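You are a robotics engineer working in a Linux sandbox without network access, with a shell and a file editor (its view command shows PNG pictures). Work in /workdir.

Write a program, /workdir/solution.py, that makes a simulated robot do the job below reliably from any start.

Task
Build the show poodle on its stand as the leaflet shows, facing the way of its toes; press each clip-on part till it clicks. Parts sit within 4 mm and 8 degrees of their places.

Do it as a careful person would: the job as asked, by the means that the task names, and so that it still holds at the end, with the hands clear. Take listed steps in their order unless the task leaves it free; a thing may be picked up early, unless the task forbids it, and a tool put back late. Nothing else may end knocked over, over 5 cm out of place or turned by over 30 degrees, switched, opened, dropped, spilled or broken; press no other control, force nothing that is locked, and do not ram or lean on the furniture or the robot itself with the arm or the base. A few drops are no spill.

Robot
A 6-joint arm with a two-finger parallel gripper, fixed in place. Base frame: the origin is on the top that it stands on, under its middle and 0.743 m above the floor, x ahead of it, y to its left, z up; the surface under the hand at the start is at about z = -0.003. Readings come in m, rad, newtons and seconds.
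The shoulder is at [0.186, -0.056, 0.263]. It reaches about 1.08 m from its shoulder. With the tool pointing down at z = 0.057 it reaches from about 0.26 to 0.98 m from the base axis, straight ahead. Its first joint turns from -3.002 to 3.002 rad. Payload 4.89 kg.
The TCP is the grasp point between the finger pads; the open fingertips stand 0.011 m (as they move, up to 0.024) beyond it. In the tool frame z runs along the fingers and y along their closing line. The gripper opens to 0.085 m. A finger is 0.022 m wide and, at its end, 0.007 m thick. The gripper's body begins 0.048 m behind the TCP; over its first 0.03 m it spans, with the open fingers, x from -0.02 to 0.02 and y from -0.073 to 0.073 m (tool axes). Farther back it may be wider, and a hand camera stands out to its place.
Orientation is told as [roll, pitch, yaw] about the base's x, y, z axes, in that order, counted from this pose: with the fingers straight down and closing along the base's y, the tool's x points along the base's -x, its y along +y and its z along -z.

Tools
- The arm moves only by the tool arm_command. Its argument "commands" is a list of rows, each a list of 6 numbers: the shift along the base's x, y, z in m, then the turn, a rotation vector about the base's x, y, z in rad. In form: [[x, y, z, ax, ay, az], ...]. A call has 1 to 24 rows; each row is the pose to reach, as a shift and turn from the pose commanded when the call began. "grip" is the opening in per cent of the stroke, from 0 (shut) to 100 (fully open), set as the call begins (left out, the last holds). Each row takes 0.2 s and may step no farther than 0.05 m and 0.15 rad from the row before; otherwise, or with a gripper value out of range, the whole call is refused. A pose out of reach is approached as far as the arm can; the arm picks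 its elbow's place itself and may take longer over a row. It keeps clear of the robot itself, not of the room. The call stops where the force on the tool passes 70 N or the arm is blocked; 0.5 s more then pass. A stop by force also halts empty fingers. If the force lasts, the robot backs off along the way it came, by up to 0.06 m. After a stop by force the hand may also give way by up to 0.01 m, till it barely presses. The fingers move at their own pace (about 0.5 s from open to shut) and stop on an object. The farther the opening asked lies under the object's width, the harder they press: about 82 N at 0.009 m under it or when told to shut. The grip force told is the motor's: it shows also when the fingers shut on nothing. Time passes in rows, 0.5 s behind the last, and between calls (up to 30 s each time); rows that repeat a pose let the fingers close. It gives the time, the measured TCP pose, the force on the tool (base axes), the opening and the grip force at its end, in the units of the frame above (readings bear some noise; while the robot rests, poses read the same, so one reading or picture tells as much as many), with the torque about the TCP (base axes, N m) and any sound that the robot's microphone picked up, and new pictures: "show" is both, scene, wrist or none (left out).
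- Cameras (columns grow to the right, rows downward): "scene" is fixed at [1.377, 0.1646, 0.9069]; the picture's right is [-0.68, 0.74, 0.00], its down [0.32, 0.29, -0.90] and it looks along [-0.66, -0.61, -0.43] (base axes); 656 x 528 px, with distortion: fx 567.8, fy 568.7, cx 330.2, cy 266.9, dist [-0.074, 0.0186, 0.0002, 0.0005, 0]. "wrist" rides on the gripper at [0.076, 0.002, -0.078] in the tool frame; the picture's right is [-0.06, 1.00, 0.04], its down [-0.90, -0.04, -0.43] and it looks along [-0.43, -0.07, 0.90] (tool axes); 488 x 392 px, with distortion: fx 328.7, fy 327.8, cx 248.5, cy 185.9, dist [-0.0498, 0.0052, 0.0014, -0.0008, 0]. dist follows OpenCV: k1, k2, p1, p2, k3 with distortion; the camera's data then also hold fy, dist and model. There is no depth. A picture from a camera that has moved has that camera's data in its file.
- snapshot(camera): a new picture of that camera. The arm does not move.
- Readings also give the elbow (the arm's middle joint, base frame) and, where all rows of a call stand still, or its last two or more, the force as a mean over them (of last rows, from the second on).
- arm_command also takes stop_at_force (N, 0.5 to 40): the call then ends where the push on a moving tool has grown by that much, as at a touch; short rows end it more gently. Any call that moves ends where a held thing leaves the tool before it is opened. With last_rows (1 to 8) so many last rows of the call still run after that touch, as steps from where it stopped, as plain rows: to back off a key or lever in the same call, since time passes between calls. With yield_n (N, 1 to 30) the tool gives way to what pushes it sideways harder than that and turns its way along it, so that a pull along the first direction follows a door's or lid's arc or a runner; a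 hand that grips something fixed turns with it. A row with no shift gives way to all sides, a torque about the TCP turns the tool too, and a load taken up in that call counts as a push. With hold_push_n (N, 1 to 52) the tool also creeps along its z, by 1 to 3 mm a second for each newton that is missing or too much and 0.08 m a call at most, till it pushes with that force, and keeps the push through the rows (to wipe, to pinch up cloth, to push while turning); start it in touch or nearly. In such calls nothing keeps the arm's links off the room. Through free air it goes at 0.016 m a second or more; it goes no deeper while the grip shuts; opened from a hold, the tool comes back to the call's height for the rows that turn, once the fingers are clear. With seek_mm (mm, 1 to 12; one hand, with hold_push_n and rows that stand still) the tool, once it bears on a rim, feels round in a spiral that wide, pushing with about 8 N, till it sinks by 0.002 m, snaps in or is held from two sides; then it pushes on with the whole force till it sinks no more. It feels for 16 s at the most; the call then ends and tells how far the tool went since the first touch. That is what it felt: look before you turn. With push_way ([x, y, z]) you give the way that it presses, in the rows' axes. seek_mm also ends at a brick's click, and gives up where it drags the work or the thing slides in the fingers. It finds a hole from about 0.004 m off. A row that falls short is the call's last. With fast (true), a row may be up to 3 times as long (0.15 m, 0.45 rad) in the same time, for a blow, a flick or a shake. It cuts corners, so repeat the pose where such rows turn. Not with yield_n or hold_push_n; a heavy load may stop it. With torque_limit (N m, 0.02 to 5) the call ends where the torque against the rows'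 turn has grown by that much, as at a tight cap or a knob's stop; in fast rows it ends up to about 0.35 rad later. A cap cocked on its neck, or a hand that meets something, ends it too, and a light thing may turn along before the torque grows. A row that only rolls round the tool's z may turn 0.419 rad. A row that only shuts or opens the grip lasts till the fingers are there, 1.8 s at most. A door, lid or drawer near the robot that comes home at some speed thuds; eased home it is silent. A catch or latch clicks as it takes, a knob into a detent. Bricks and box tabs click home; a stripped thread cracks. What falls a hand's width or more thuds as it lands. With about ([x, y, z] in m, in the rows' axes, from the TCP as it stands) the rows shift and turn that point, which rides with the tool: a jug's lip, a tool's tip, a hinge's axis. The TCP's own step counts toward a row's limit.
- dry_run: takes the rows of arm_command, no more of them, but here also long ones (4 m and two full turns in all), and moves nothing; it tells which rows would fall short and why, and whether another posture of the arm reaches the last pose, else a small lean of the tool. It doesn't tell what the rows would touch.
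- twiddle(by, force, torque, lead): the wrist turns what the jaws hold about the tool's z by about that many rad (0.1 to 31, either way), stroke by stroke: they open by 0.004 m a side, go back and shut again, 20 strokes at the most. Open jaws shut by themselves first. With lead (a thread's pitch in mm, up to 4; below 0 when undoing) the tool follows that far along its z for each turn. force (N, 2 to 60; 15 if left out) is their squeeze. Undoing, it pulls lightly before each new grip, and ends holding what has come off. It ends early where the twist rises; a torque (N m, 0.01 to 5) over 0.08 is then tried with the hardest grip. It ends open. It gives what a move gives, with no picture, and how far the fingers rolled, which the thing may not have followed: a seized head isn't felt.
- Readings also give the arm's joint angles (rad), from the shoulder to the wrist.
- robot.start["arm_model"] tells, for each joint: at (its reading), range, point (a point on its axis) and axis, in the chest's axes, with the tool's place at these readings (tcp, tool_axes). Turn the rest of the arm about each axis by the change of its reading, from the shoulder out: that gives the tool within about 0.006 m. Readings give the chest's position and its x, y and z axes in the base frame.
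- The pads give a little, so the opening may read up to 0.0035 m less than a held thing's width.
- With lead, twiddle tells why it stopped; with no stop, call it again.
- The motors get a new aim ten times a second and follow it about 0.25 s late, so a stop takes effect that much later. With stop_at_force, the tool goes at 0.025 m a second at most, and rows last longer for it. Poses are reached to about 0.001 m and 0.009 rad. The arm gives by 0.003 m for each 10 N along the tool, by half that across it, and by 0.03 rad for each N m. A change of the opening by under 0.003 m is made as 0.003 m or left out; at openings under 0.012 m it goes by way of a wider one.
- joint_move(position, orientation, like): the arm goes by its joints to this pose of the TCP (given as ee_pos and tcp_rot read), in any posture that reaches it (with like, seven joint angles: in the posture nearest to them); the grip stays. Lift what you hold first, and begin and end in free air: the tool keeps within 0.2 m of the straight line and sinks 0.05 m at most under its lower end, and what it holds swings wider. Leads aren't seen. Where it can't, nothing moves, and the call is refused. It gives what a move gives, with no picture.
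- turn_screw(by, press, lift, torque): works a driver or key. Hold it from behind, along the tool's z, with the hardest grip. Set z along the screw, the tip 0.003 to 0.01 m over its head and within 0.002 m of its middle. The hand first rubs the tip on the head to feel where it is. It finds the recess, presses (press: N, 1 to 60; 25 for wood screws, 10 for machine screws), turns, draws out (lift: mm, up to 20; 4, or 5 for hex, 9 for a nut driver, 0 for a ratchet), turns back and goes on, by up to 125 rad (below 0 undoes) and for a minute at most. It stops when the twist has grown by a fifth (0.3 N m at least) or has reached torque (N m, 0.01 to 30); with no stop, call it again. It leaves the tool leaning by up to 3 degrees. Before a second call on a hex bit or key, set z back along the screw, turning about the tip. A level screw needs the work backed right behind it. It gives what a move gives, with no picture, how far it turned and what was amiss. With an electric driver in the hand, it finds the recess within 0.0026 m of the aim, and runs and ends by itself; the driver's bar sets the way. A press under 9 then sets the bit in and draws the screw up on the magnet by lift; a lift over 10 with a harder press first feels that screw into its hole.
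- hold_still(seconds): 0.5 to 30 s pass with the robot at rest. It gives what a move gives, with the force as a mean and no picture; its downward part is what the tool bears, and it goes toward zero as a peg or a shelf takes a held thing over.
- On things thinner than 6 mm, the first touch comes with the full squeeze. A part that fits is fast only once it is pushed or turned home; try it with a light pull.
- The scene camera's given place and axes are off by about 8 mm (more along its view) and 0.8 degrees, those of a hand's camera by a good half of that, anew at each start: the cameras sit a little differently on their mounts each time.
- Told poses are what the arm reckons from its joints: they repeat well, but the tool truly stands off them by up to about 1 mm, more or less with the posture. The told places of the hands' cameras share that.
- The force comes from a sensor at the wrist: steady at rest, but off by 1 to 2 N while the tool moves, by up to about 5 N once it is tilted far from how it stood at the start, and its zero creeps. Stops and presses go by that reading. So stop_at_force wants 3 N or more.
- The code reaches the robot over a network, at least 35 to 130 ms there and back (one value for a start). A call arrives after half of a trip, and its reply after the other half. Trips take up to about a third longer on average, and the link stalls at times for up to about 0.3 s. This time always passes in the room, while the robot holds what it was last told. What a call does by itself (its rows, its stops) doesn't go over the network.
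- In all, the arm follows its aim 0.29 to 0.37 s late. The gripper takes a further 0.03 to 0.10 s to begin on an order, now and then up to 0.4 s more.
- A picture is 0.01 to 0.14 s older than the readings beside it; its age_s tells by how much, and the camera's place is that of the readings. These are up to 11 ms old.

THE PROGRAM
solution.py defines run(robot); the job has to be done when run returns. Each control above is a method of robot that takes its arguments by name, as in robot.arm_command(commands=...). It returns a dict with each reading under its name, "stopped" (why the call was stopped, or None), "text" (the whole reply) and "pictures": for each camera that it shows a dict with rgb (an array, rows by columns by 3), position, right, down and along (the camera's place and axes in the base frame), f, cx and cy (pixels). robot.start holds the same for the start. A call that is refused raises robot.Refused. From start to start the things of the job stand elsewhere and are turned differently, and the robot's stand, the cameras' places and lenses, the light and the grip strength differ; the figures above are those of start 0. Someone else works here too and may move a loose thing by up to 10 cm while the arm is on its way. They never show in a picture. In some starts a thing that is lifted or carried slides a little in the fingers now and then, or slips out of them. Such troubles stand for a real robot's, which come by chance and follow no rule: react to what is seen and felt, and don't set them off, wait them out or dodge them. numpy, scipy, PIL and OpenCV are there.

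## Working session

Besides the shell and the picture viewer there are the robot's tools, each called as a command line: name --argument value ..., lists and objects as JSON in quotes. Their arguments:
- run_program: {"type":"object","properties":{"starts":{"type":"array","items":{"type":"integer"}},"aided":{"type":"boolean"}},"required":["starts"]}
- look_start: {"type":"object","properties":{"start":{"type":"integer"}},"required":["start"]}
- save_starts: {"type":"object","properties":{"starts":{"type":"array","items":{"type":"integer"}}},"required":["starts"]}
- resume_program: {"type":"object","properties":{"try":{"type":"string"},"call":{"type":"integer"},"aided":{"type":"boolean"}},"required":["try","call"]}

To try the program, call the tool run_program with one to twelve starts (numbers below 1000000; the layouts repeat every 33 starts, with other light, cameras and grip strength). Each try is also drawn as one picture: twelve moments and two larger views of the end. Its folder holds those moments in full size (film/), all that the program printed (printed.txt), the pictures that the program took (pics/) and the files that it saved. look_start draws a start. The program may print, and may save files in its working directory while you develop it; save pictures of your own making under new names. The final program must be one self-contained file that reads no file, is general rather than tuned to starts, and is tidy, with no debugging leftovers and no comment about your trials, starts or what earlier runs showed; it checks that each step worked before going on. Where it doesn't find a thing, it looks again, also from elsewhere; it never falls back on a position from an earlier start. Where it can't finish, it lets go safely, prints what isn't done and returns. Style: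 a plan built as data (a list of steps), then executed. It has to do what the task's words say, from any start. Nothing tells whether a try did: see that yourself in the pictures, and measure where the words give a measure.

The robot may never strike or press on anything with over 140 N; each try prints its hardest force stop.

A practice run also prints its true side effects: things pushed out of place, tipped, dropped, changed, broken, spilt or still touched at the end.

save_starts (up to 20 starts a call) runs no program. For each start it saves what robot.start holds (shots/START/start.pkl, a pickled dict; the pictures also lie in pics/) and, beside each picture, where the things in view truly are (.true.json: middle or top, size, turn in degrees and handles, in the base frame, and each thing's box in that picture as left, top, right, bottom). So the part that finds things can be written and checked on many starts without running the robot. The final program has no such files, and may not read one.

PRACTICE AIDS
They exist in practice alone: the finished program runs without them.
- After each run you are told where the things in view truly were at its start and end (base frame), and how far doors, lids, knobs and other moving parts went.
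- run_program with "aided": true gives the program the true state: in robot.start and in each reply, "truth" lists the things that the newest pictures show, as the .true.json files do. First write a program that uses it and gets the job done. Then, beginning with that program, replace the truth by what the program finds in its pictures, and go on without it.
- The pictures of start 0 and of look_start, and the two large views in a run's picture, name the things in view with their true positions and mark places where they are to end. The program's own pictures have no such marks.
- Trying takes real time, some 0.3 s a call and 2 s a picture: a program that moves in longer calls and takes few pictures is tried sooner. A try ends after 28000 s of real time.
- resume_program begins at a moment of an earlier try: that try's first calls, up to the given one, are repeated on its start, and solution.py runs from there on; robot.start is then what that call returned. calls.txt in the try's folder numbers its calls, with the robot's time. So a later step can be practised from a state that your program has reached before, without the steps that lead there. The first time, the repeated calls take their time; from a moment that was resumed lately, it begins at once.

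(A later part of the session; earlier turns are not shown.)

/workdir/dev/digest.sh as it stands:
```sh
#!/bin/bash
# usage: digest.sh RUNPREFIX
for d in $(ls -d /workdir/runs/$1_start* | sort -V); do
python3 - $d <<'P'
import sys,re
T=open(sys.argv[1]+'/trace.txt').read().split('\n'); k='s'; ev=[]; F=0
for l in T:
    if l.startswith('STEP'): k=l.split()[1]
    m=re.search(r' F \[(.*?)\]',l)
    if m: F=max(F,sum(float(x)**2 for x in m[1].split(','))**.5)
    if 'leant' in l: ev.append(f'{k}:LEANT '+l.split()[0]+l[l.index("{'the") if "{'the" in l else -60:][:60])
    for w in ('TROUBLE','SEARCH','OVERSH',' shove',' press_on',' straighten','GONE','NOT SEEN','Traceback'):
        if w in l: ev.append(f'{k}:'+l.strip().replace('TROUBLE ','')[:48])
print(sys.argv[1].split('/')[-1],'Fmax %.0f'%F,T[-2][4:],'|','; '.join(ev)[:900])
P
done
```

```bash
cd /workdir && dev/digest.sh 037 | cut -c1-520; awk '/^STEP 13/{f=1} f' runs/037_start1010/trace.txt | grep -v "GRASPS 0" | grep -v "pic look" | cut -c1-210 | grep -v "^  #[0-9]* t" | head -50
```

```text
037_start992 Fmax 25 call 1070 t 1813 cpu 340 | 16:SEARCH tail [ 591.6 -340.7   -8.8] 15
037_start996 Fmax 23 call 1193 t 1932 cpu 382 | 11:it slid in the fingers
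037_start1000 Fmax 39 call 1023 t 1809 cpu 378 | 4:it slid in the fingers
037_start1010 Fmax 52 call 1453 t 2119 cpu 843 | 4:press_on; 5:press_on; 13:shove; 13:there is no way to take it; 13:shove; 13:there is no way to take it; 13:shove; 13:there is no way to take it; 13:shove; 13:there is no way to take it; 13:shove; 13:there is no way to take it; 13:shove; 13:there is no way to take it; 13:shove; 13:there is no way to take it; 13:shove; 13:there is no way to take it; 13:shove; 13:there is no way to take it; 13:shove; 13:there is no way to take it; 13:shove; 13:there is no way to take 
037_start1022 Fmax 36 call 1169 t 2190 cpu 576 | s:OVERSHADOWED ear; s:the fingers did not get hold of it; s:OVERSHADOWED ear; s:the fingers did not get hold of it; s:OVERSHADOWED ear; s:the fingers did not get hold of it; s:OVERSHADOWED ear; s:shove; s:it lay too close to something; s:SEARCH ear [ 372.8 -417.9    9.2] 1; s:OVERSHADOWED ear; s:OVERSHADOWED ear
037_start1028 Fmax 44 call 1164 t 1873 cpu 367 | 5:it has moved; 13:it has moved; 16:it has moved; 16:measure tail [ 451.5 -103.6    6.5] moved [0. 0.; 16:SEARCH tail [ 451.5 -103.6    6.5] 1
037_start1037 Fmax 48 call 1153 t 1995 cpu 642 | 4:OVERSH in the way: foreleg; 7:the fingers did not get hold of it; 7:measure foreleg [ 282.1 -909.7    3.6] moved [0.; 7:SEARCH foreleg [ 282.1 -909.7    3.6] 1
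037_start1052 Fmax 16 call 1210 t 2039 cpu 393 | 2:it has moved; 2:measure ankle cuff [709.2 704.4  14.7] moved [0.; 2:SEARCH ankle cuff [709.2 704.4  14.7] 1; 4:the hind leg slipped out of the fingers; 4:SEARCH hind leg [555.7 462.6  50.8] 1; 6:the foreleg slipped out of the fingers; 6:SEARCH foreleg [317.5 572.8 127.1] 1; 14:the ear slipped out of the fingers; 14:SEARCH ear [164.3 527.7  44.7] 1
STEP 13 ear call 820 t 1295 cpu 224
  #821 dry would fall short: row 3, 4, 5, 6, 7, 8, 9, 10, 11, 12, 13, 14, 15, 16, 17, 18, 19, 20, 21, 22, 23, 24 (row 3: the arm would meet t
  #822 dry would fall short: row 5, 6, 7, 8, 9, 10, 11, 12, 13, 14, 15, 16, 17, 18, 19, 20, 21, 22, 23, 24 (row 5: the arm would meet the rob
  #823 dry would fall short: row 4, 5, 6, 7, 8, 9, 10, 11, 12, 13, 14, 15, 16, 17, 18, 19, 20, 21, 22, 23, 24 (row 4: the arm would meet the 
  #828 dry would fall short: row 10, 11, 12, 13, 14, 15, 16, 17, 18, 19, 20, 21, 22, 23, 24 (row 10: the arm would meet the robot's body; sho
  #829 dry would fall short: row 10, 11, 12, 13, 14, 15, 16, 17, 18, 19, 20, 21, 22, 23, 24 (row 10: the arm would meet the robot's body; sho
  #830 dry would fall short: row 12, 13, 14, 15, 16, 17, 18, 19, 20, 21, 22, 23, 24 (row 12: the arm would meet the robot's body; short by 0.
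  #831 dry would fall short: row 13, 14, 15, 16, 17, 18, 19, 20, 21, 22, 23, 24 (row 13: the arm would meet the robot's body; short by 0.013 
  #832 dry would fall short: row 13, 14, 15, 16, 17, 18, 19, 20, 21, 22, 23, 24 (row 13: the arm would meet the robot's body; short by 0.014 
  #833 dry would fall short: row 13, 14, 15, 16, 17, 18, 19, 20, 21, 22, 23, 24 (row 13: the arm would meet the robot's body; short by 0.043 
  #834 dry would fall short: row 19, 20, 21, 22, 23, 24 (row 19: the arm would meet the robot's body; short by 0.008 m and 0.122 rad; no clea
  #835 dry would fall short: row 18, 19, 20, 21, 22, 23, 24 (row 18: the arm would meet the robot's body; short by 0.008 m and 0.122 rad; no 
  #836 dry would fall short: row 17, 18, 19, 20, 21, 22, 23, 24 (row 17: the arm would meet the robot's body; short by 0.008 m and 0.122 rad;
  #837 dry would fall short: row 12, 13, 14, 15, 16, 17, 18, 19, 20, 21, 22, 23, 24 (row 12: the arm would meet the robot's body; short by 0.
 measure ear [  60.8 -268.9    9.6] moved [-0.1  0.6 -0.7] tilt 82  like 1.00 views 2
 GRASPS 1
 GRASPS 3
  #841 dry would fall short: row 22, 23, 24 (row 22: the arm would meet the robot's body; short by 0.026 m and 0.0 rad; no clear posture reac
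  #842 dry would fall short: row 23, 24 (row 23: the arm would meet the robot's body; short by 0.061 m and 0.0 rad; no clear posture reaches 
  #843 dry would fall short: row 23, 24 (row 23: the arm would meet the robot's body; short by 0.026 m and 0.0 rad; no clear posture reaches 
  #844 dry would fall short: row 23, 24 (row 23: the arm would meet the robot's body; short by 0.026 m and 0.0 rad; no clear posture reaches 
  #845 dry would fall short: row 22, 23, 24 (row 22: the arm would meet the robot's body; short by 0.026 m and 0.0 rad; no clear posture reac
  #846 dry would fall short: row 23, 24 (row 23: the arm would meet the robot's body; short by 0.061 m and 0.0 rad; no clear posture reaches 
  #847 dry would fall short: row 23, 24 (row 23: the arm would meet the robot's body; short by 0.026 m and 0.0 rad; no clear posture reaches 
  #848 dry would fall short: row 23, 24 (row 23: the arm would meet the robot's body; short by 0.026 m and 0.0 rad; no clear posture reaches 
  #849 dry would fall short: row 22, 23, 24 (row 22: the arm would meet the robot's body; short by 0.026 m and 0.0 rad; no clear posture reac
  #850 dry would fall short: row 23, 24 (row 23: the arm would meet the robot's body; short by 0.061 m and 0.0 rad; no clear posture reaches 
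  #851 dry would fall short: row 23, 24 (row 23: the arm would meet the robot's body; short by 0.026 m and 0.0 rad; no clear posture reaches 
  #852 dry would fall short: row 23, 24 (row 23: the arm would meet the robot's body; short by 0.026 m and 0.0 rad; no clear posture reaches 
  #853 dry would fall short: row 23, 24 (row 23: the arm would meet the robot's body; short by 0.053 m and 0.0 rad; no clear posture reaches 
  #854 dry would fall short: row 23, 24 (row 23: the arm would meet the robot's body; short by 0.018 m and 0.0 rad; no clear posture reaches 
  #855 dry would fall short: row 23, 24 (row 23: the arm would meet the robot's body; short by 0.018 m and 0.0 rad; no clear posture reaches 
  #856 dry would fall short: row 23, 24 (row 23: the arm would meet the robot's body; short by 0.018 m and 0.0 rad; no clear posture reaches 
 shove
 TROUBLE there is no way to take it
  #860 dry would fall short: row 11, 12, 13, 14, 15, 16, 17, 18, 19, 20, 21, 22, 23, 24 (row 11: the arm would meet the robot's body; short b
  #861 dry would fall short: row 12, 13, 14, 15, 16, 17, 18, 19, 20, 21, 22, 23, 24 (row 12: the arm would meet the robot's body; short by 0.
  #862 dry would fall short: row 12, 13, 14, 15, 16, 17, 18, 19, 20, 21, 22, 23, 24 (row 12: the arm would meet the robot's body; short by 0.
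  #863 dry would fall short: row 12, 13, 14, 15, 16, 17, 18, 19, 20, 21, 22, 23, 24 (row 12: the arm would meet the robot's body; short by 0.
  #864 dry would fall short: row 13, 14, 15, 16, 17, 18, 19, 20, 21, 22, 23, 24 (row 13: the arm would meet the robot's body; short by 0.009 
  #865 dry would fall short: row 13, 14, 15, 16, 17, 18, 19, 20, 21, 22, 23, 24 (row 13: the arm would meet the robot's body; short by 0.009 
  #866 dry would fall short: row 13, 14, 15, 16, 17, 18, 19, 20, 21, 22, 23, 24 (row 13: the arm would meet the robot's body; short by 0.009 
  #867 dry would fall short: row 13, 14, 15, 16, 17, 18, 19, 20, 21, 22, 23, 24 (row 13: the arm would meet the robot's body; short by 0.074 
  #868 dry would fall short: row 14, 15, 16, 17, 18, 19, 20, 21, 22, 23, 24 (row 14: the arm would meet the robot's body; short by 0.01 m and
  #869 dry would fall short: row 14, 15, 16, 17, 18, 19, 20, 21, 22, 23, 24 (row 14: the arm would meet the robot's body; short by 0.01 m and
  #870 dry would fall short: row 14, 15, 16, 17, 18, 19, 20, 21, 22, 23, 24 (row 14: the arm would meet the robot's body; short by 0.022 m an
 measure ear [  60.3 -269.1    9.2] moved [-0.4 -0.2 -0.4] tilt 83  like 0.96 views 2
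 GRASPS 3
  #875 dry would fall short: row 23, 24 (row 23: the arm would meet the robot's body; short by 0.061 m and 0.0 rad; no clear posture reaches 
  #876 dry would fall short: row 23, 24 (row 23: the arm would meet the robot's body; short by 0.026 m and 0.0 rad; no clear posture reaches 
```

```bash
cd /workdir && cat dev/build.sh && wc -l src/*.py && cat src/00_head.py src/10_solids.py src/15_parts.py
```

```text
#!/bin/bash
# usage: build.sh final | build.sh [LAST] [RUN STEP]
cd /workdir
if [ "$1" = final ]; then cat src/*.py > solution.py; exit; fi
R=None; [ -n "$2" ] && R="('$2',$3)" && python3 -c "import pickle;print('resume call',pickle.load(open('runs/$2/state$3.pkl','rb'))['n'])"
(cat src/*.py; echo; echo "LAST=${1:-18}; RESUME=$R"; echo 'HOOKS=r"""'; cat dev/hooks.py $EXTRA; echo '"""'; cat dev/debug.py) > solution.py
python3 -c "import solution"
   100 src/00_head.py
    46 src/10_solids.py
   164 src/15_parts.py
   230 src/20_vision.py
    63 src/30_mats.py
   226 src/32_find.py
    78 src/40_kin.py
    46 src/42_hand.py
   131 src/44_room.py
   245 src/46_arm.py
   240 src/50_survey.py
   589 src/60_build.py
  2158 total
"""Builds the show poodle on its stand, as its leaflet shows.

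The hand camera surveys the bench and is calibrated on what it sees. Parts are found by fitting
the outlines of their shapes to the pictures. A part that lies is first stood up on a free spot;
then it is taken from above, measured in the hand, set on its pin and pressed home.
"""
import itertools
from collections import namedtuple
from contextlib import suppress
from functools import cached_property

import cv2
import numpy as np
from scipy import ndimage
from scipy.spatial import ConvexHull, cKDTree
from scipy.spatial.transform import Rotation

MM = 0.001
EX, EY, EZ = np.eye(3)
TOOL_DOWN = np.diag([-1.0, 1.0, -1.0])


class Trouble(Exception):
    """Something did not work out; it may be tried again."""


class Lost(Exception):
    """Something that the job needs is nowhere to be seen."""


def best_first(entries):
    """Tuples that begin with a score, sorted."""
    return sorted(entries, key=lambda entry: -entry[0])


# ---------------------------------------------------------------------------------- geometry

def unit(v):
    v = np.asarray(v, float)
    return v / np.maximum(length(v), 1e-12)[..., None]


def length(v):
    return np.sqrt(np.einsum("...i,...i", v, v))


def turn(rotvec):
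    return Rotation.from_rotvec(rotvec).as_matrix()


def rotvec_of(matrix):
    return Rotation.from_matrix(matrix).as_rotvec()


def heading(angle):
    return np.array([np.cos(angle), np.sin(angle), 0.0])


def bearing(v):
    return float(np.arctan2(v[1], v[0]))


def angle_between(a, b):
    return float(np.arccos(np.clip(unit(a) @ unit(b), -1, 1)))


def swing(a, b):
    """The shortest rotation that takes direction a to direction b."""
    axis = np.cross(a, b)
    if length(axis) < 1e-9:
        axis = np.cross(a, EX if abs(unit(a)[0]) < 0.9 else EY)
    return turn(unit(axis) * angle_between(a, b))


class Pose:
    """A rigid transform."""

    def __init__(self, p=(0, 0, 0), R=None):
        self.p = np.array(p, float)
        self.R = np.eye(3) if R is None else np.array(R, float)

    def __matmul__(self, other):
        return Pose(self.p + self.R @ other.p, self.R @ other.R)

    def __call__(self, points):
        return np.asarray(points) @ self.R.T + self.p

    def inverse(self):
        return Pose(-self.R.T @ self.p, self.R.T)

    def shifted(self, shift):
        return Pose(self.p + shift, self.R)

    def matches(self, other):
        return length(self.p - other.p) < 1e-5 and np.abs(self.R - other.R).max() < 1e-5

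    def towards(self, other, share):
        return Pose(self.p + share * (other.p - self.p), turn(share * rotvec_of(other.R @ self.R.T)) @ self.R)


# ------------------------------------------------------------------------------------ shapes

class Piece:
    """A convex piece of a shape, given in mm. With `facing` it is the flat mouth of a bore."""

    def __init__(self, points, colour, facing=None):
        self.points = np.asarray(points, float) * MM
        self.colour = colour
        self.facing = facing
        self.centre = (self.points.min(0) + self.points.max(0)) / 2
        self.radius = length(self.points - self.centre).max()

    @cached_property
    def planes(self):
        return np.unique(ConvexHull(self.points).equations.round(6), axis=0)


def lathe(profile, colour, at=(0, 0, 0), axis=EZ, facing=None, sides=32):
    """A turned piece from its (height, radius) pairs."""
    angles = np.arange(sides) * 2 * np.pi / sides
    rings = [np.c_[r * np.cos(angles), r * np.sin(angles), np.full(sides, z)] for z, r in profile]
    return Piece(np.vstack(rings) @ swing(EZ, axis).T + at, colour, facing)


def ball(radius, half_height, middle, colour, low=-np.inf, high=np.inf, at=(0, 0, 0), rings=11):
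    """A spheroid round height `middle`, cut off at the heights `low` and `high`."""
    ends = np.arcsin(np.clip((np.array([low, high]) - middle) / half_height, -0.999, 0.999))
    return lathe([(middle + half_height * np.sin(a), radius * np.cos(a)) for a in np.linspace(*ends, rings)], colour, at)


def pin(radius, low, high, colour="steel", at=(0, 0, 0)):
    return lathe([(low, radius), (high - radius, radius), (high, radius / 2)], colour, at, sides=16)


def mouth(radius, height, side):
    return lathe([(height, radius)], "bore", facing=side * EZ)


def block(xs, ys, zs, colour):
    return Piece(list(itertools.product(xs, ys, zs)), colour)


def joined(pieces):
    return Piece(np.vstack([piece.points for piece in pieces]) / MM, pieces[0].colour)


class Kind:
    """A sort of part: upright, its axis is z and its underside lies at z = 0.

    grip: height (mm) at which it is taken; aside: how far (mm) off the pads' middle; leans: angles
    (degrees) of its axis in its ways of resting; clips: whether it clicks; reversible: whether it is
    alike at both ends. Where it is not round, jaws: closing directions (degrees); tumbles: its ways
    of lying after a fall, as lean and bearing (degrees) of its upper side, to be mirrored in y.
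    """

    def __init__(self, name, pieces, grip=0, leans=(0,), aside=0, clips=False, reversible=False, jaws=None, tumbles=()):
        self.name, self.pieces, self.grip, self.aside = name, pieces, grip * MM, aside * MM
        self.leans, self.clips, self.reversible, self.jaws, self.tumbles = leans, clips, reversible, jaws, tumbles
        self.colour = pieces[0].colour
        self.soft = self.colour == "yellow"
        self.bead = self.soft and not reversible  # its outline hardly tells where its bore is
        self.rights_itself = bool(tumbles) or 180 in leans  # when it is let go leaning
        self.points = np.vstack([piece.points for piece in pieces])
        self.centre = (self.points.min(0) + self.points.max(0)) / 2
        self.radius = length(self.points - self.centre).max()

    @cached_property
    def cloud(self):
        """Points all over the surface, a few mm apart."""
        points, spacing = [], max(2.5 * MM, self.radius / 30)
        for piece in self.pieces:
            if piece.facing is None:
                for a, b, c in piece.points[ConvexHull(piece.points).simplices]:
                    shares = np.linspace(0, 1, int(max(length(b - a), length(c - a), length(c - b)) * 1.5 / spacing) + 2)
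                    u, v = (grid.reshape(-1, 1) for grid in np.meshgrid(shares, shares))
                    points.append(a + u * (b - a) + u * v * (c - b))
        points = np.vstack(points)
        return points[np.unique((points / spacing).round(), axis=0, return_index=True)[1]]


def stand_pieces():
    pieces = [joined([lathe([(3.2, 15), (15, 15)], "plate", (x, y, 0)) for x in (-89.6, 89.6) for y in (-39.7, 39.7)])]
    for x, y in FEET:
        pieces += [lathe([(15, 12), (19.6, 13.8), (30, 9.8), (32.5, 9)], "pink", (x, y, 0)), pin(3, 32.5, 82, at=(x, y, 0))]
        pieces += [ball(5.35, 5.35, 19.3, "pink", at=(x + ahead, y + aside, 0), rings=7)
                   for ahead, aside in ((15.6, 0), (12.8, 7), (12.8, -7))]
    return pieces


def body_pieces():
    sections = [(-83.5, 7, 6, 38), (-80, 15.3, 12.7, 37.5), (-72, 23.5, 19.8, 36.3), (-58, 27.3, 22, 36),
                (-40, 25.8, 20.4, 37.1), (-20, 22.7, 17.6, 38.2), (0, 24.3, 19.9, 36.3), (20, 27.3, 22.5, 34.4),
                (40, 28.6, 23.7, 34.2), (58, 28.3, 23.7, 35), (72, 24.4, 21.2, 35.8), (80, 18, 15, 36.6),
                (85.1, 9.7, 7.5, 37)]
    angles = np.arange(32) * np.pi / 16
    rings = [np.c_[np.full(32, x), wide * np.cos(angles), z + high * np.sin(angles)] for x, wide, high, z in sections]
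    return ([Piece(np.vstack(rings[a:b + 1]), "pink") for a, b in ((6, 12), (5, 6), (4, 5), (0, 4))]
            + [lathe([(0, 10.8), (30, 10.8)], "pink", (x, y, 0)) for x, y in FEET]
            + [lathe([(45, 15), (57.5, 15)], "pink", (58, 0, 0)), pin(3.9, 57.5, 115.5, "post", (58, 0, 0)),
               lathe([(45, 8), (57.5, 8)], "pink", (-68, 0, 0)), pin(2.6, 57.5, 70.5, "post", (-68, 0, 0))])


def head_pieces():
    return [lathe([(0, 14.4), (8.7, 21), (20, 23), (32, 20.2), (39.8, 13.2)], "pink"),
            lathe([(10, 13.4), (52.2, 8.55)], "pink", (0, 0, 15.4), EX), block((-5, 5), (-41, 41), (0, 2.6), "pink"),
            pin(2.6, 39.8, 52), pin(2.6, 2.6, 20.6, at=(0, 36, 0)), pin(2.6, 2.6, 20.6, at=(0, -36, 0)),
            ball(4, 4, 18.4, "steel", at=(53.2, 0, 0), rings=7)]


def leg_pieces(thigh):
    return [lathe(thigh, "pink"), lathe([(0, 8.6), thigh[0]], "pink"), pin(3.6, 62, 74.4, "pink"), mouth(3.4, 0, -1)]


def ring_pieces(outside, bore, height):
    return [outside, mouth(bore, height, 1), mouth(bore, 0, -1)]


FEET = ((-55, 18), (-55, -18), (55, 18), (55, -18))
STAND = Kind("stand", stand_pieces(), jaws=())
CUFF = Kind("ankle cuff", ring_pieces(ball(16.9, 18.3, 14, "yellow", 0, 28), 3.3, 28), 14, (0, 90), reversible=True)
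HIND_LEG = Kind("hind leg", leg_pieces([(27.2, 8.6), (43.5, 15.25), (54.2, 16.6), (62.2, 13.9)]), 50, (0, 82), clips=True)
FORELEG = Kind("foreleg", leg_pieces([(26.4, 8.6), (58.2, 11), (62.1, 10.6)]), 50, (0, 88), clips=True)
BODY = Kind("body", body_pieces(), 36, jaws=(90, -90), tumbles=[(103, 90)])
NECK = Kind("neck", ring_pieces(lathe([(0, 11), (42, 11)], "pink"), 4.35, 42), 25, (0, 90), reversible=True)
MANE = Kind("mane ring", ring_pieces(ball(29.15, 16.75, 11, "yellow", 0, 22), 11.5, 22), 11, reversible=True)
COLLAR = Kind("collar", ring_pieces(lathe([(0, 16.55), (11, 16.55)], "red"), 11.5, 11), 7, (0, 90), reversible=True)
HEAD = Kind("head", head_pieces(), 20, clips=True, jaws=(63, -63, 117, -117),
            tumbles=[(134, 120), (134, 57), (103, 34), (65, 15)])
EAR = Kind("ear", [ball(12.1, 21.9, 16.4, "yellow", 0), mouth(3, 0, -1)], 18, (0, 88), aside=4, clips=True)
TOPKNOT = Kind("topknot", [ball(21.4, 16.1, 12, "yellow", 0), mouth(3, 0, -1)], 12, (0, 180), clips=True)
TAIL = Kind("tail", [lathe([(0, 7.05), (19.7, 6.6), (36, 5.1)], "pink"), pin(2.6, 36, 47), mouth(3, 0, -1)], 21, (0, 91),
            clips=True)
POMPOM = Kind("pompom", [ball(14.6, 14.2, 10.65, "yellow", 0), mouth(3, 0, -1)], 10.65, (0, 180), clips=True)


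class Thing:
    """A part of some kind, at a pose and in the kit's size."""

    def __init__(self, kind, pose, scale=1.0):
        self.kind, self.pose, self.scale = kind, pose, scale
        self.pieces = kind.pieces

    def at(self, pose):
        return Thing(self.kind, pose, self.scale)

    def world(self, points):
        return self.pose(np.asarray(points) * self.scale)

    def local(self, points):
        return self.pose.inverse()(points) / self.scale

    @property
    def centre(self):
        return self.world(self.kind.centre)

    @property
    def axis(self):
        return self.pose.R[:, 2]

    @property
    def cloud(self):
        return self.world(self.kind.cloud)

    def nudge(self, shift, rotvec=(0, 0, 0), growth=0.0):
        centre, R = self.centre + shift, turn(rotvec) @ self.pose.R
        self.scale += growth
        self.pose = Pose(centre - R @ self.kind.centre * self.scale, R)

    def squash(self, way, width):
        """Flattens the outline along `way`, as fingers that are `width` apart do to a soft part."""
        way = self.pose.R.T @ way
        share = np.clip(1 - width / (np.ptp(self.kind.points @ way) * self.scale), 0, 0.12)
        self.pieces = [Piece((piece.points - share * np.outer((piece.points - self.kind.centre) @ way, way)) / MM,
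                             piece.colour, piece.facing) for piece in self.kind.pieces]

    def shows_in(self, view):
        return bool(view.holds(view.project(self.world(self.kind.points[::8]))).any())

    def overlaps(self, other, eye):
        a, b = self.centre - eye, other.centre - eye
        return angle_between(a, b) < 1.2 * (self.kind.radius / length(a) + other.kind.radius / length(b))

    def contains(self, points, margin=0.0):
        local = self.local(points)
        inside = np.zeros(len(local), bool)
        for piece in self.pieces:
            near = length(local - piece.centre) < piece.radius + margin
            if piece.facing is None and near.any():
                inside[near] |= (local[near] @ piece.planes[:, :3].T + piece.planes[:, 3]).max(1) < margin
        return inside


class Group(Thing):
    """Several things as one, in the frame of the first."""

    def __init__(self, members):
        first = members[0]
        pieces = [Piece(first.local(thing.world(piece.points)) / MM, piece.colour)
                  for thing in members for piece in thing.pieces if piece.facing is None]
        super().__init__(Kind("group", pieces), first.pose, first.scale)
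        self.members = members

    def take_along(self):
        """Moves the members to where the group now is."""
        before = self.members[0].pose
        change = Pose(self.pose.p, turn(rotvec_of(self.pose.R @ before.R.T))) @ Pose(-before.p)
        for thing in self.members:
            thing.pose = change @ thing.pose
```

```bash
cd /workdir && cat src/20_vision.py src/30_mats.py
```

```text
# ------------------------------------------------------------------------- pictures, outlines

class Camera:
    """What is learnt about a camera: how it truly sits against its told place, and its white."""

    def __init__(self):
        self.correction = Pose()
        self.white = np.ones(3)


class View:
    """An undistorted picture with its camera's place; `screens` are things that block the sight."""

    def __init__(self, picture, camera):
        self.camera, self.screens = camera, []
        axes = np.array([picture["right"], picture["down"], picture["along"]], float).T
        self.told = Pose(picture["position"], Rotation.from_matrix(axes).as_matrix())
        self.focal = np.array([picture["f"], picture.get("fy", picture["f"])], float)
        self.middle = np.array([picture["cx"], picture["cy"]], float)
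        matrix = np.array([[self.focal[0], 0, self.middle[0]], [0, self.focal[1], self.middle[1]], [0, 0, 1]])
        raw = np.ascontiguousarray(picture["rgb"])
        self.size = np.array(raw.shape[1::-1])
        maps = cv2.initUndistortRectifyMap(matrix, np.array(picture.get("dist", np.zeros(5)), float), None, matrix,
                                           raw.shape[1::-1], cv2.CV_32FC1)
        self.rgb = cv2.remap(raw.astype(np.float32), *maps, cv2.INTER_CUBIC, borderMode=cv2.BORDER_REPLICATE).clip(0)
        self.clear = np.ones(raw.shape[:2], np.uint8)
        self.develop()

    def develop(self):
        """Splits the picture into brightness, warmth and yellow-against-pink."""
        red, green, blue = np.moveaxis(self.rgb / self.camera.white, 2, 0)
        planes = np.dstack([(red + green + blue) / 3, red - (green + blue) / 2, green - 0.3 * red - 0.7 * blue])
        self.planes = cv2.GaussianBlur(planes.astype(np.float32), (0, 0), 0.6)
        self.warmth = self.planes[..., 1] / (self.planes[..., 0] + 10)
        self.warm = np.clip((self.warmth - 0.05) / 0.06, 0, 1)

    @property
    def pose(self):
        return self.told @ self.camera.correction

    def project(self, points):
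        local = self.pose.inverse()(points)
        return local[..., :2] / np.maximum(local[..., 2:], 0.005) * self.focal + self.middle

    def rays(self, pixels):
        flat = (np.asarray(pixels, float) - self.middle) / self.focal
        return unit(np.concatenate([flat, np.ones_like(flat[..., :1])], -1) @ self.pose.R.T)

    def uncovered(self, things, margin=0):
        """1 where none of the things covers the picture."""
        mask = np.ones(self.rgb.shape[:2], np.uint8)
        for thing in things:
            for patch in patches(thing, self):
                cv2.fillConvexPoly(mask, patch.corners.round().astype(np.int32), 0)
        return cv2.erode(mask, None, iterations=margin)

    def add_screen(self, thing):
        self.screens.append(thing)
        self.clear = self.clear & self.uncovered([thing])

    def sees(self, pixels):
        return self.holds(pixels) & (sample(self.clear, pixels) > 0)

    def holds(self, pixels, margin=4):
        return np.all((pixels >= margin) & (pixels < self.size - margin), -1)


def sample(image, pixels):
    """The image's values at these places, which may have any array shape."""
    flat = np.asarray(pixels, np.float32).reshape(-1, 2)
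    rows = len(flat) // 1024 + 1
    padded = np.zeros((rows * 1024, 2), np.float32)
    padded[:len(flat)] = flat.clip(-1e4, 1e4)
    values = cv2.remap(image, padded.reshape(rows, 1024, 2), None, cv2.INTER_LINEAR, borderMode=cv2.BORDER_REPLICATE)
    return values.reshape(rows * 1024, -1)[:len(flat)].reshape(np.shape(pixels)[:-1] + image.shape[2:])


class Patch:
    """The convex patch that one piece of a thing covers in a view."""

    def __init__(self, thing, piece, view):
        self.thing, self.piece = thing, piece
        self.eye = thing.local(view.pose.p)
        pixels = view.project(thing.world(piece.points))
        order = cv2.convexHull(pixels.astype(np.float32), returnPoints=False).ravel()
        self.corners, self.points = pixels[order], piece.points[order]
        self.sides = np.roll(self.corners, -1, 0) - self.corners
        self.normals = unit(self.sides[:, ::-1] * [1, -1])
        self.low, self.high = self.corners.min(0), self.corners.max(0)

    def distance(self, pixels):
        return (pixels @ self.normals.T - (self.normals * self.corners).sum(1)).max(-1)

    def border(self, spacing):
        """Evenly spaced points of the border, in the thing's frame, and their outward normals."""
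        ends = np.cumsum(length(self.sides))
        count = int(np.clip(ends[-1] / spacing, 6, 240))
        along = (np.arange(count) + 0.5) * ends[-1] / count
        side = np.searchsorted(ends, along)
        rest = ((ends[side] - along) / np.maximum(length(self.sides)[side], 1e-9))[:, None]
        return rest * self.points[side] + (1 - rest) * np.roll(self.points, -1, 0)[side], self.normals[side]

    def stands_before(self, points):
        planes = self.piece.planes
        front = planes[planes[:, :3] @ self.eye + planes[:, 3] > 0]
        return (self.thing.local(points) @ front[:, :3].T + front[:, 3]).max(-1, initial=-1) < -0.3 * MM


def patches(thing, view):
    return [Patch(thing, piece, view) for piece in thing.pieces if piece.facing is None]


def outline(thing, view, others=(), spacing=2.5):
    """The thing's edges that this view can show: points in its frame, normals and colours."""
    eye = thing.local(view.pose.p)
    own = patches(thing, view)
    mouths = [Patch(thing, piece, view) for piece in thing.pieces
              if piece.facing is not None and piece.facing @ unit(eye - piece.centre) > 0.4]
    shown = [patch for patch in own + mouths if patch.piece.colour != "steel"]
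    borders = [patch.border(spacing) for patch in shown]
    points, normals = (np.vstack(column) for column in zip(*borders))
    source = np.repeat(np.arange(len(shown)), [len(border[0]) for border in borders])
    colours = np.array([patch.piece.colour for patch in shown])[source]
    world = thing.world(points)
    pixels = view.project(world)
    beside = pixels + normals
    keep = view.holds(pixels) & ((world - view.pose.p) @ view.pose.R[:, 2] > 0.03)
    near = [other for other in others if other is not thing and other.overlaps(thing, view.pose.p)]
    for patch in own + [patch for other in near + view.screens for patch in patches(other, view)]:
        margin = 0.0 if patch.thing is thing else 2.0
        tested = keep & np.all((beside > patch.low - margin) & (beside < patch.high + margin), 1)
        if patch in shown:
            tested &= source != shown.index(patch)
        tested[tested] = patch.distance(beside[tested]) < margin
        if tested.any():
            keep[tested] = (colours[tested] != patch.piece.colour) & ~patch.stands_before(world[tested])
    return points[keep], normals[keep], colours[keep]


Edges = namedtuple("Edges", "points normals pixels weights offsets")


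def find_edges(thing, view, reach, others=()):
    """Looks for the picture's edge within `reach` pixels across each point of the outline."""
    points, normals, colours = outline(thing, view, others)
    pixels = view.project(thing.world(points))
    steps = np.arange(-np.ceil(reach) - 2, np.ceil(reach) + 2.1, 0.5)
    across = pixels[:, None] + steps[:, None] * normals[:, None]
    along = normals[:, None, ::-1] * [1, -1]
    profile = sum(sample(view.planes, across + k * along) for k in (-1, 0, 1)) / 3
    level = ndimage.gaussian_filter1d(profile[..., 0], 4, axis=1, mode="nearest") + 25
    fall = -2 * ndimage.gaussian_filter1d(profile, 1.4, axis=1, order=1, mode="nearest")
    light, warm, yellow = np.moveaxis(fall, 2, 0)
    kind = colours[:, None]
    warm = np.where(kind == "post", -warm, warm)
    coloured = np.sqrt(np.maximum(warm, -0.4 * warm) ** 2 + (0.6 * yellow) ** 2 + (0.14 * light) ** 2)
    strength = np.select([kind == "bore", kind == "plate"], [-0.2 * light - 0.2 * warm, -0.2 * light], coloured).clip(0)
    peak = np.zeros(strength.shape, bool)
    peak[:, 1:-1] = (strength[:, 1:-1] > strength[:, :-2]) & (strength[:, 1:-1] >= strength[:, 2:])
    contrast = strength / level
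    merit = peak * (np.abs(steps) <= reach) * contrast / (contrast + 0.06) * np.exp(-0.7 * (steps / reach) ** 2)
    rows, best = np.arange(len(points)), merit.argmax(1).clip(1, len(steps) - 2)
    before, at, after = (strength[rows, best + k] for k in (-1, 0, 1))
    offsets = steps[best] + (0.25 * (before - after) / np.minimum(before - 2 * at + after, -1e-6)).clip(-0.5, 0.5)
    weights = np.clip((contrast[rows, best] - 0.008) / 0.022, 0, 1) * (merit[rows, best] > 0)
    return Edges(points, normals, pixels + offsets[:, None] * normals, weights, offsets)


def agreement(thing, views, others=()):
    """The share of the thing's outline that lies on edges of the pictures."""
    found = [find_edges(thing, view, 2.5, others) for view in views]
    hits = sum((edges.weights * np.exp(-(edges.offsets / 1.6) ** 4)).sum() for edges in found)
    return hits / max(sum(len(edges.weights) for edges in found), 12)


def adjust(things, views, stiffness, others=(), reaches=(6, 4, 2.5, 2), calibrate=False):
    """Moves the things till their outlines lie on the pictures' edges.

    `stiffness` holds rows that tie each thing's shift and turn to where it was (1 / spread).
    With `calibrate` the things' common size and the camera's mounting are fitted as well.
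    """
    camera = views[0].camera
    count = 6 * len(things)
    origins = [(thing.centre, thing.pose.R) for thing in things]
    for reach in reaches:
        found = [(k, view, find_edges(thing, view, reach, [*things, *others]))
                 for k, thing in enumerate(things) for view in views if thing.shows_in(view)]
        for _ in range(3):
            normal, pull = np.zeros((count + 7, count + 7)), np.zeros(count + 7)
            for k, view, edges in found:
                columns = np.r_[6 * k:6 * k + 6, count:count + 7]
                slopes, errors = edge_errors(things[k], view, edges)
                weights = edges.weights / (1 + (errors / (0.3 * reach)) ** 2)
                normal[np.ix_(columns, columns)] += slopes.T @ (weights[:, None] * slopes)
                pull[columns] -= slopes.T @ (weights * errors)
            for k, (thing, (centre, R)) in enumerate(zip(things, origins)):
                own = slice(6 * k, 6 * k + 6)
                normal[own, own] += stiffness.T @ stiffness
                pull[own] -= stiffness.T @ stiffness @ np.r_[thing.centre - centre, rotvec_of(thing.pose.R @ R.T)]
            shared = np.r_[10, [200] * 3, [100] * 3] ** 2.0
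            normal[count:, count:] += np.diag(shared)
            pull[count:] -= shared * np.r_[things[0].scale - 1, camera.correction.p, rotvec_of(camera.correction.R)]
            size = count + 7 if calibrate else count
            step = np.linalg.solve(normal[:size, :size], pull[:size])
            for k, thing in enumerate(things):
                thing.nudge(step[6 * k:6 * k + 3], step[6 * k + 3:6 * k + 6], step[count] if calibrate else 0)
            if calibrate:
                camera.correction = camera.correction @ Pose(step[-6:-3], turn(step[-3:]))


def edge_errors(thing, view, edges):
    """Pixel errors across the edges, and their slopes by the thing's pose, size and the mounting."""
    pose, world = view.pose, thing.world(edges.points)
    local = pose.inverse()(world)
    scaled = edges.normals * view.focal / local[:, 2:]
    in_camera = np.c_[scaled, -(scaled * local[:, :2]).sum(1) / local[:, 2]]
    slope, arm = in_camera @ pose.R.T, world - thing.centre
    slopes = np.c_[slope, np.cross(arm, slope), (slope * arm).sum(1) / thing.scale, -in_camera, -np.cross(local, in_camera)]
    return slopes, ((view.project(world) - edges.pixels) * edges.normals).sum(1)


def ties(shift, tilt, axes=np.eye(3)):
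    """Stiffness rows for these spreads of shift (m) and turn (rad) along the columns of `axes`."""
    spreads = np.r_[np.broadcast_to(shift, 3), np.broadcast_to(tilt, 3)]
    return np.kron(np.eye(2), axes.T) / spreads[:, None]


LEVEL = ties(0.01, (1e-5, 1e-5, 0.3))


# --------------------------------------------------------------------------- finding things

class Chart:
    """A square, level grid of cells round a centre."""

    def __init__(self, centre, radius, cell):
        self.cell = cell
        line = np.arange(-radius, radius, cell)
        self.xy = np.dstack(np.meshgrid(line + centre[0], line + centre[1]))

    def points(self, height):
        return np.dstack([self.xy, np.broadcast_to(height, self.xy.shape[:2])])

    def disc(self, radius):
        size = 2 * int(round(radius / self.cell)) + 1
        return cv2.getStructuringElement(cv2.MORPH_ELLIPSE, (size, size))

    def shadow(self, thing):
        """The cells round the origin that a thing covers."""
        cells = np.round(thing.cloud[:, :2] / self.cell).astype(int)
        half = np.abs(cells).max()
        mask = np.zeros((2 * half + 1,) * 2, np.uint8)
        mask[cells[:, 1] + half, cells[:, 0] + half] = 1
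        return mask

    def mean(self, values, kernel):
        return cv2.filter2D(values.astype(np.float32), -1, kernel / kernel.sum(), borderType=cv2.BORDER_CONSTANT)

    def peaks(self, score, apart, floor, count):
        """The highest local maxima, as (row, column)."""
        top = ndimage.maximum_filter(score, 2 * int(apart / self.cell) + 1)
        cells = np.argwhere((score == top) & (score > floor))
        return sorted(map(tuple, cells), key=lambda cell: -score[cell])[:count]


def spot_mats(views):
    """The rough middles of the two green mats, or None."""
    chart = Chart((0, 0), 1.3, 0.01)
    points = chart.points(0.0)
    score = np.zeros(points.shape[:2], np.float32)
    inner, ring = chart.disc(0.12), chart.disc(0.24) - np.pad(chart.disc(0.19), 5)
    for view in views:
        pixels = view.project(points)
        seen = view.holds(pixels)
        colour = np.log(sample(cv2.GaussianBlur(view.rgb, (0, 0), 1), pixels) + 8)
        light = colour.mean(2)
        near = seen & (length(chart.xy) < 0.9)
        if near.sum() < 500:
            continue
        colour -= np.median(colour[near & (light >= np.percentile(light[near], 85))], axis=0)
        red, green, blue = np.moveaxis(colour, 2, 0)
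        felt = seen & (green - red > 0.11) & (green - blue > -0.04) & (green < -0.15) & (blue > red)
        bench = seen & (colour.mean(2) > -0.4) & ~felt
        merit = (chart.mean(felt, inner) - chart.mean(felt, ring)) * np.minimum(chart.mean(bench, ring) / 0.35, 1)
        score = np.maximum(score, cv2.GaussianBlur(merit, (0, 0), 3))
    score[(length(chart.xy) < 0.25) | (length(chart.xy) > 1.05)] = 0
    pairs = [pair for pair in itertools.combinations(chart.peaks(score, 0.15, 0.2, 5), 2)
             if 0.45 < length(chart.xy[pair[0]] - chart.xy[pair[1]]) < 0.8]
    if not pairs:
        return None
    return sorted((points[cell] for cell in max(pairs, key=lambda pair: score[pair[0]] * score[pair[1]])), key=length)
```

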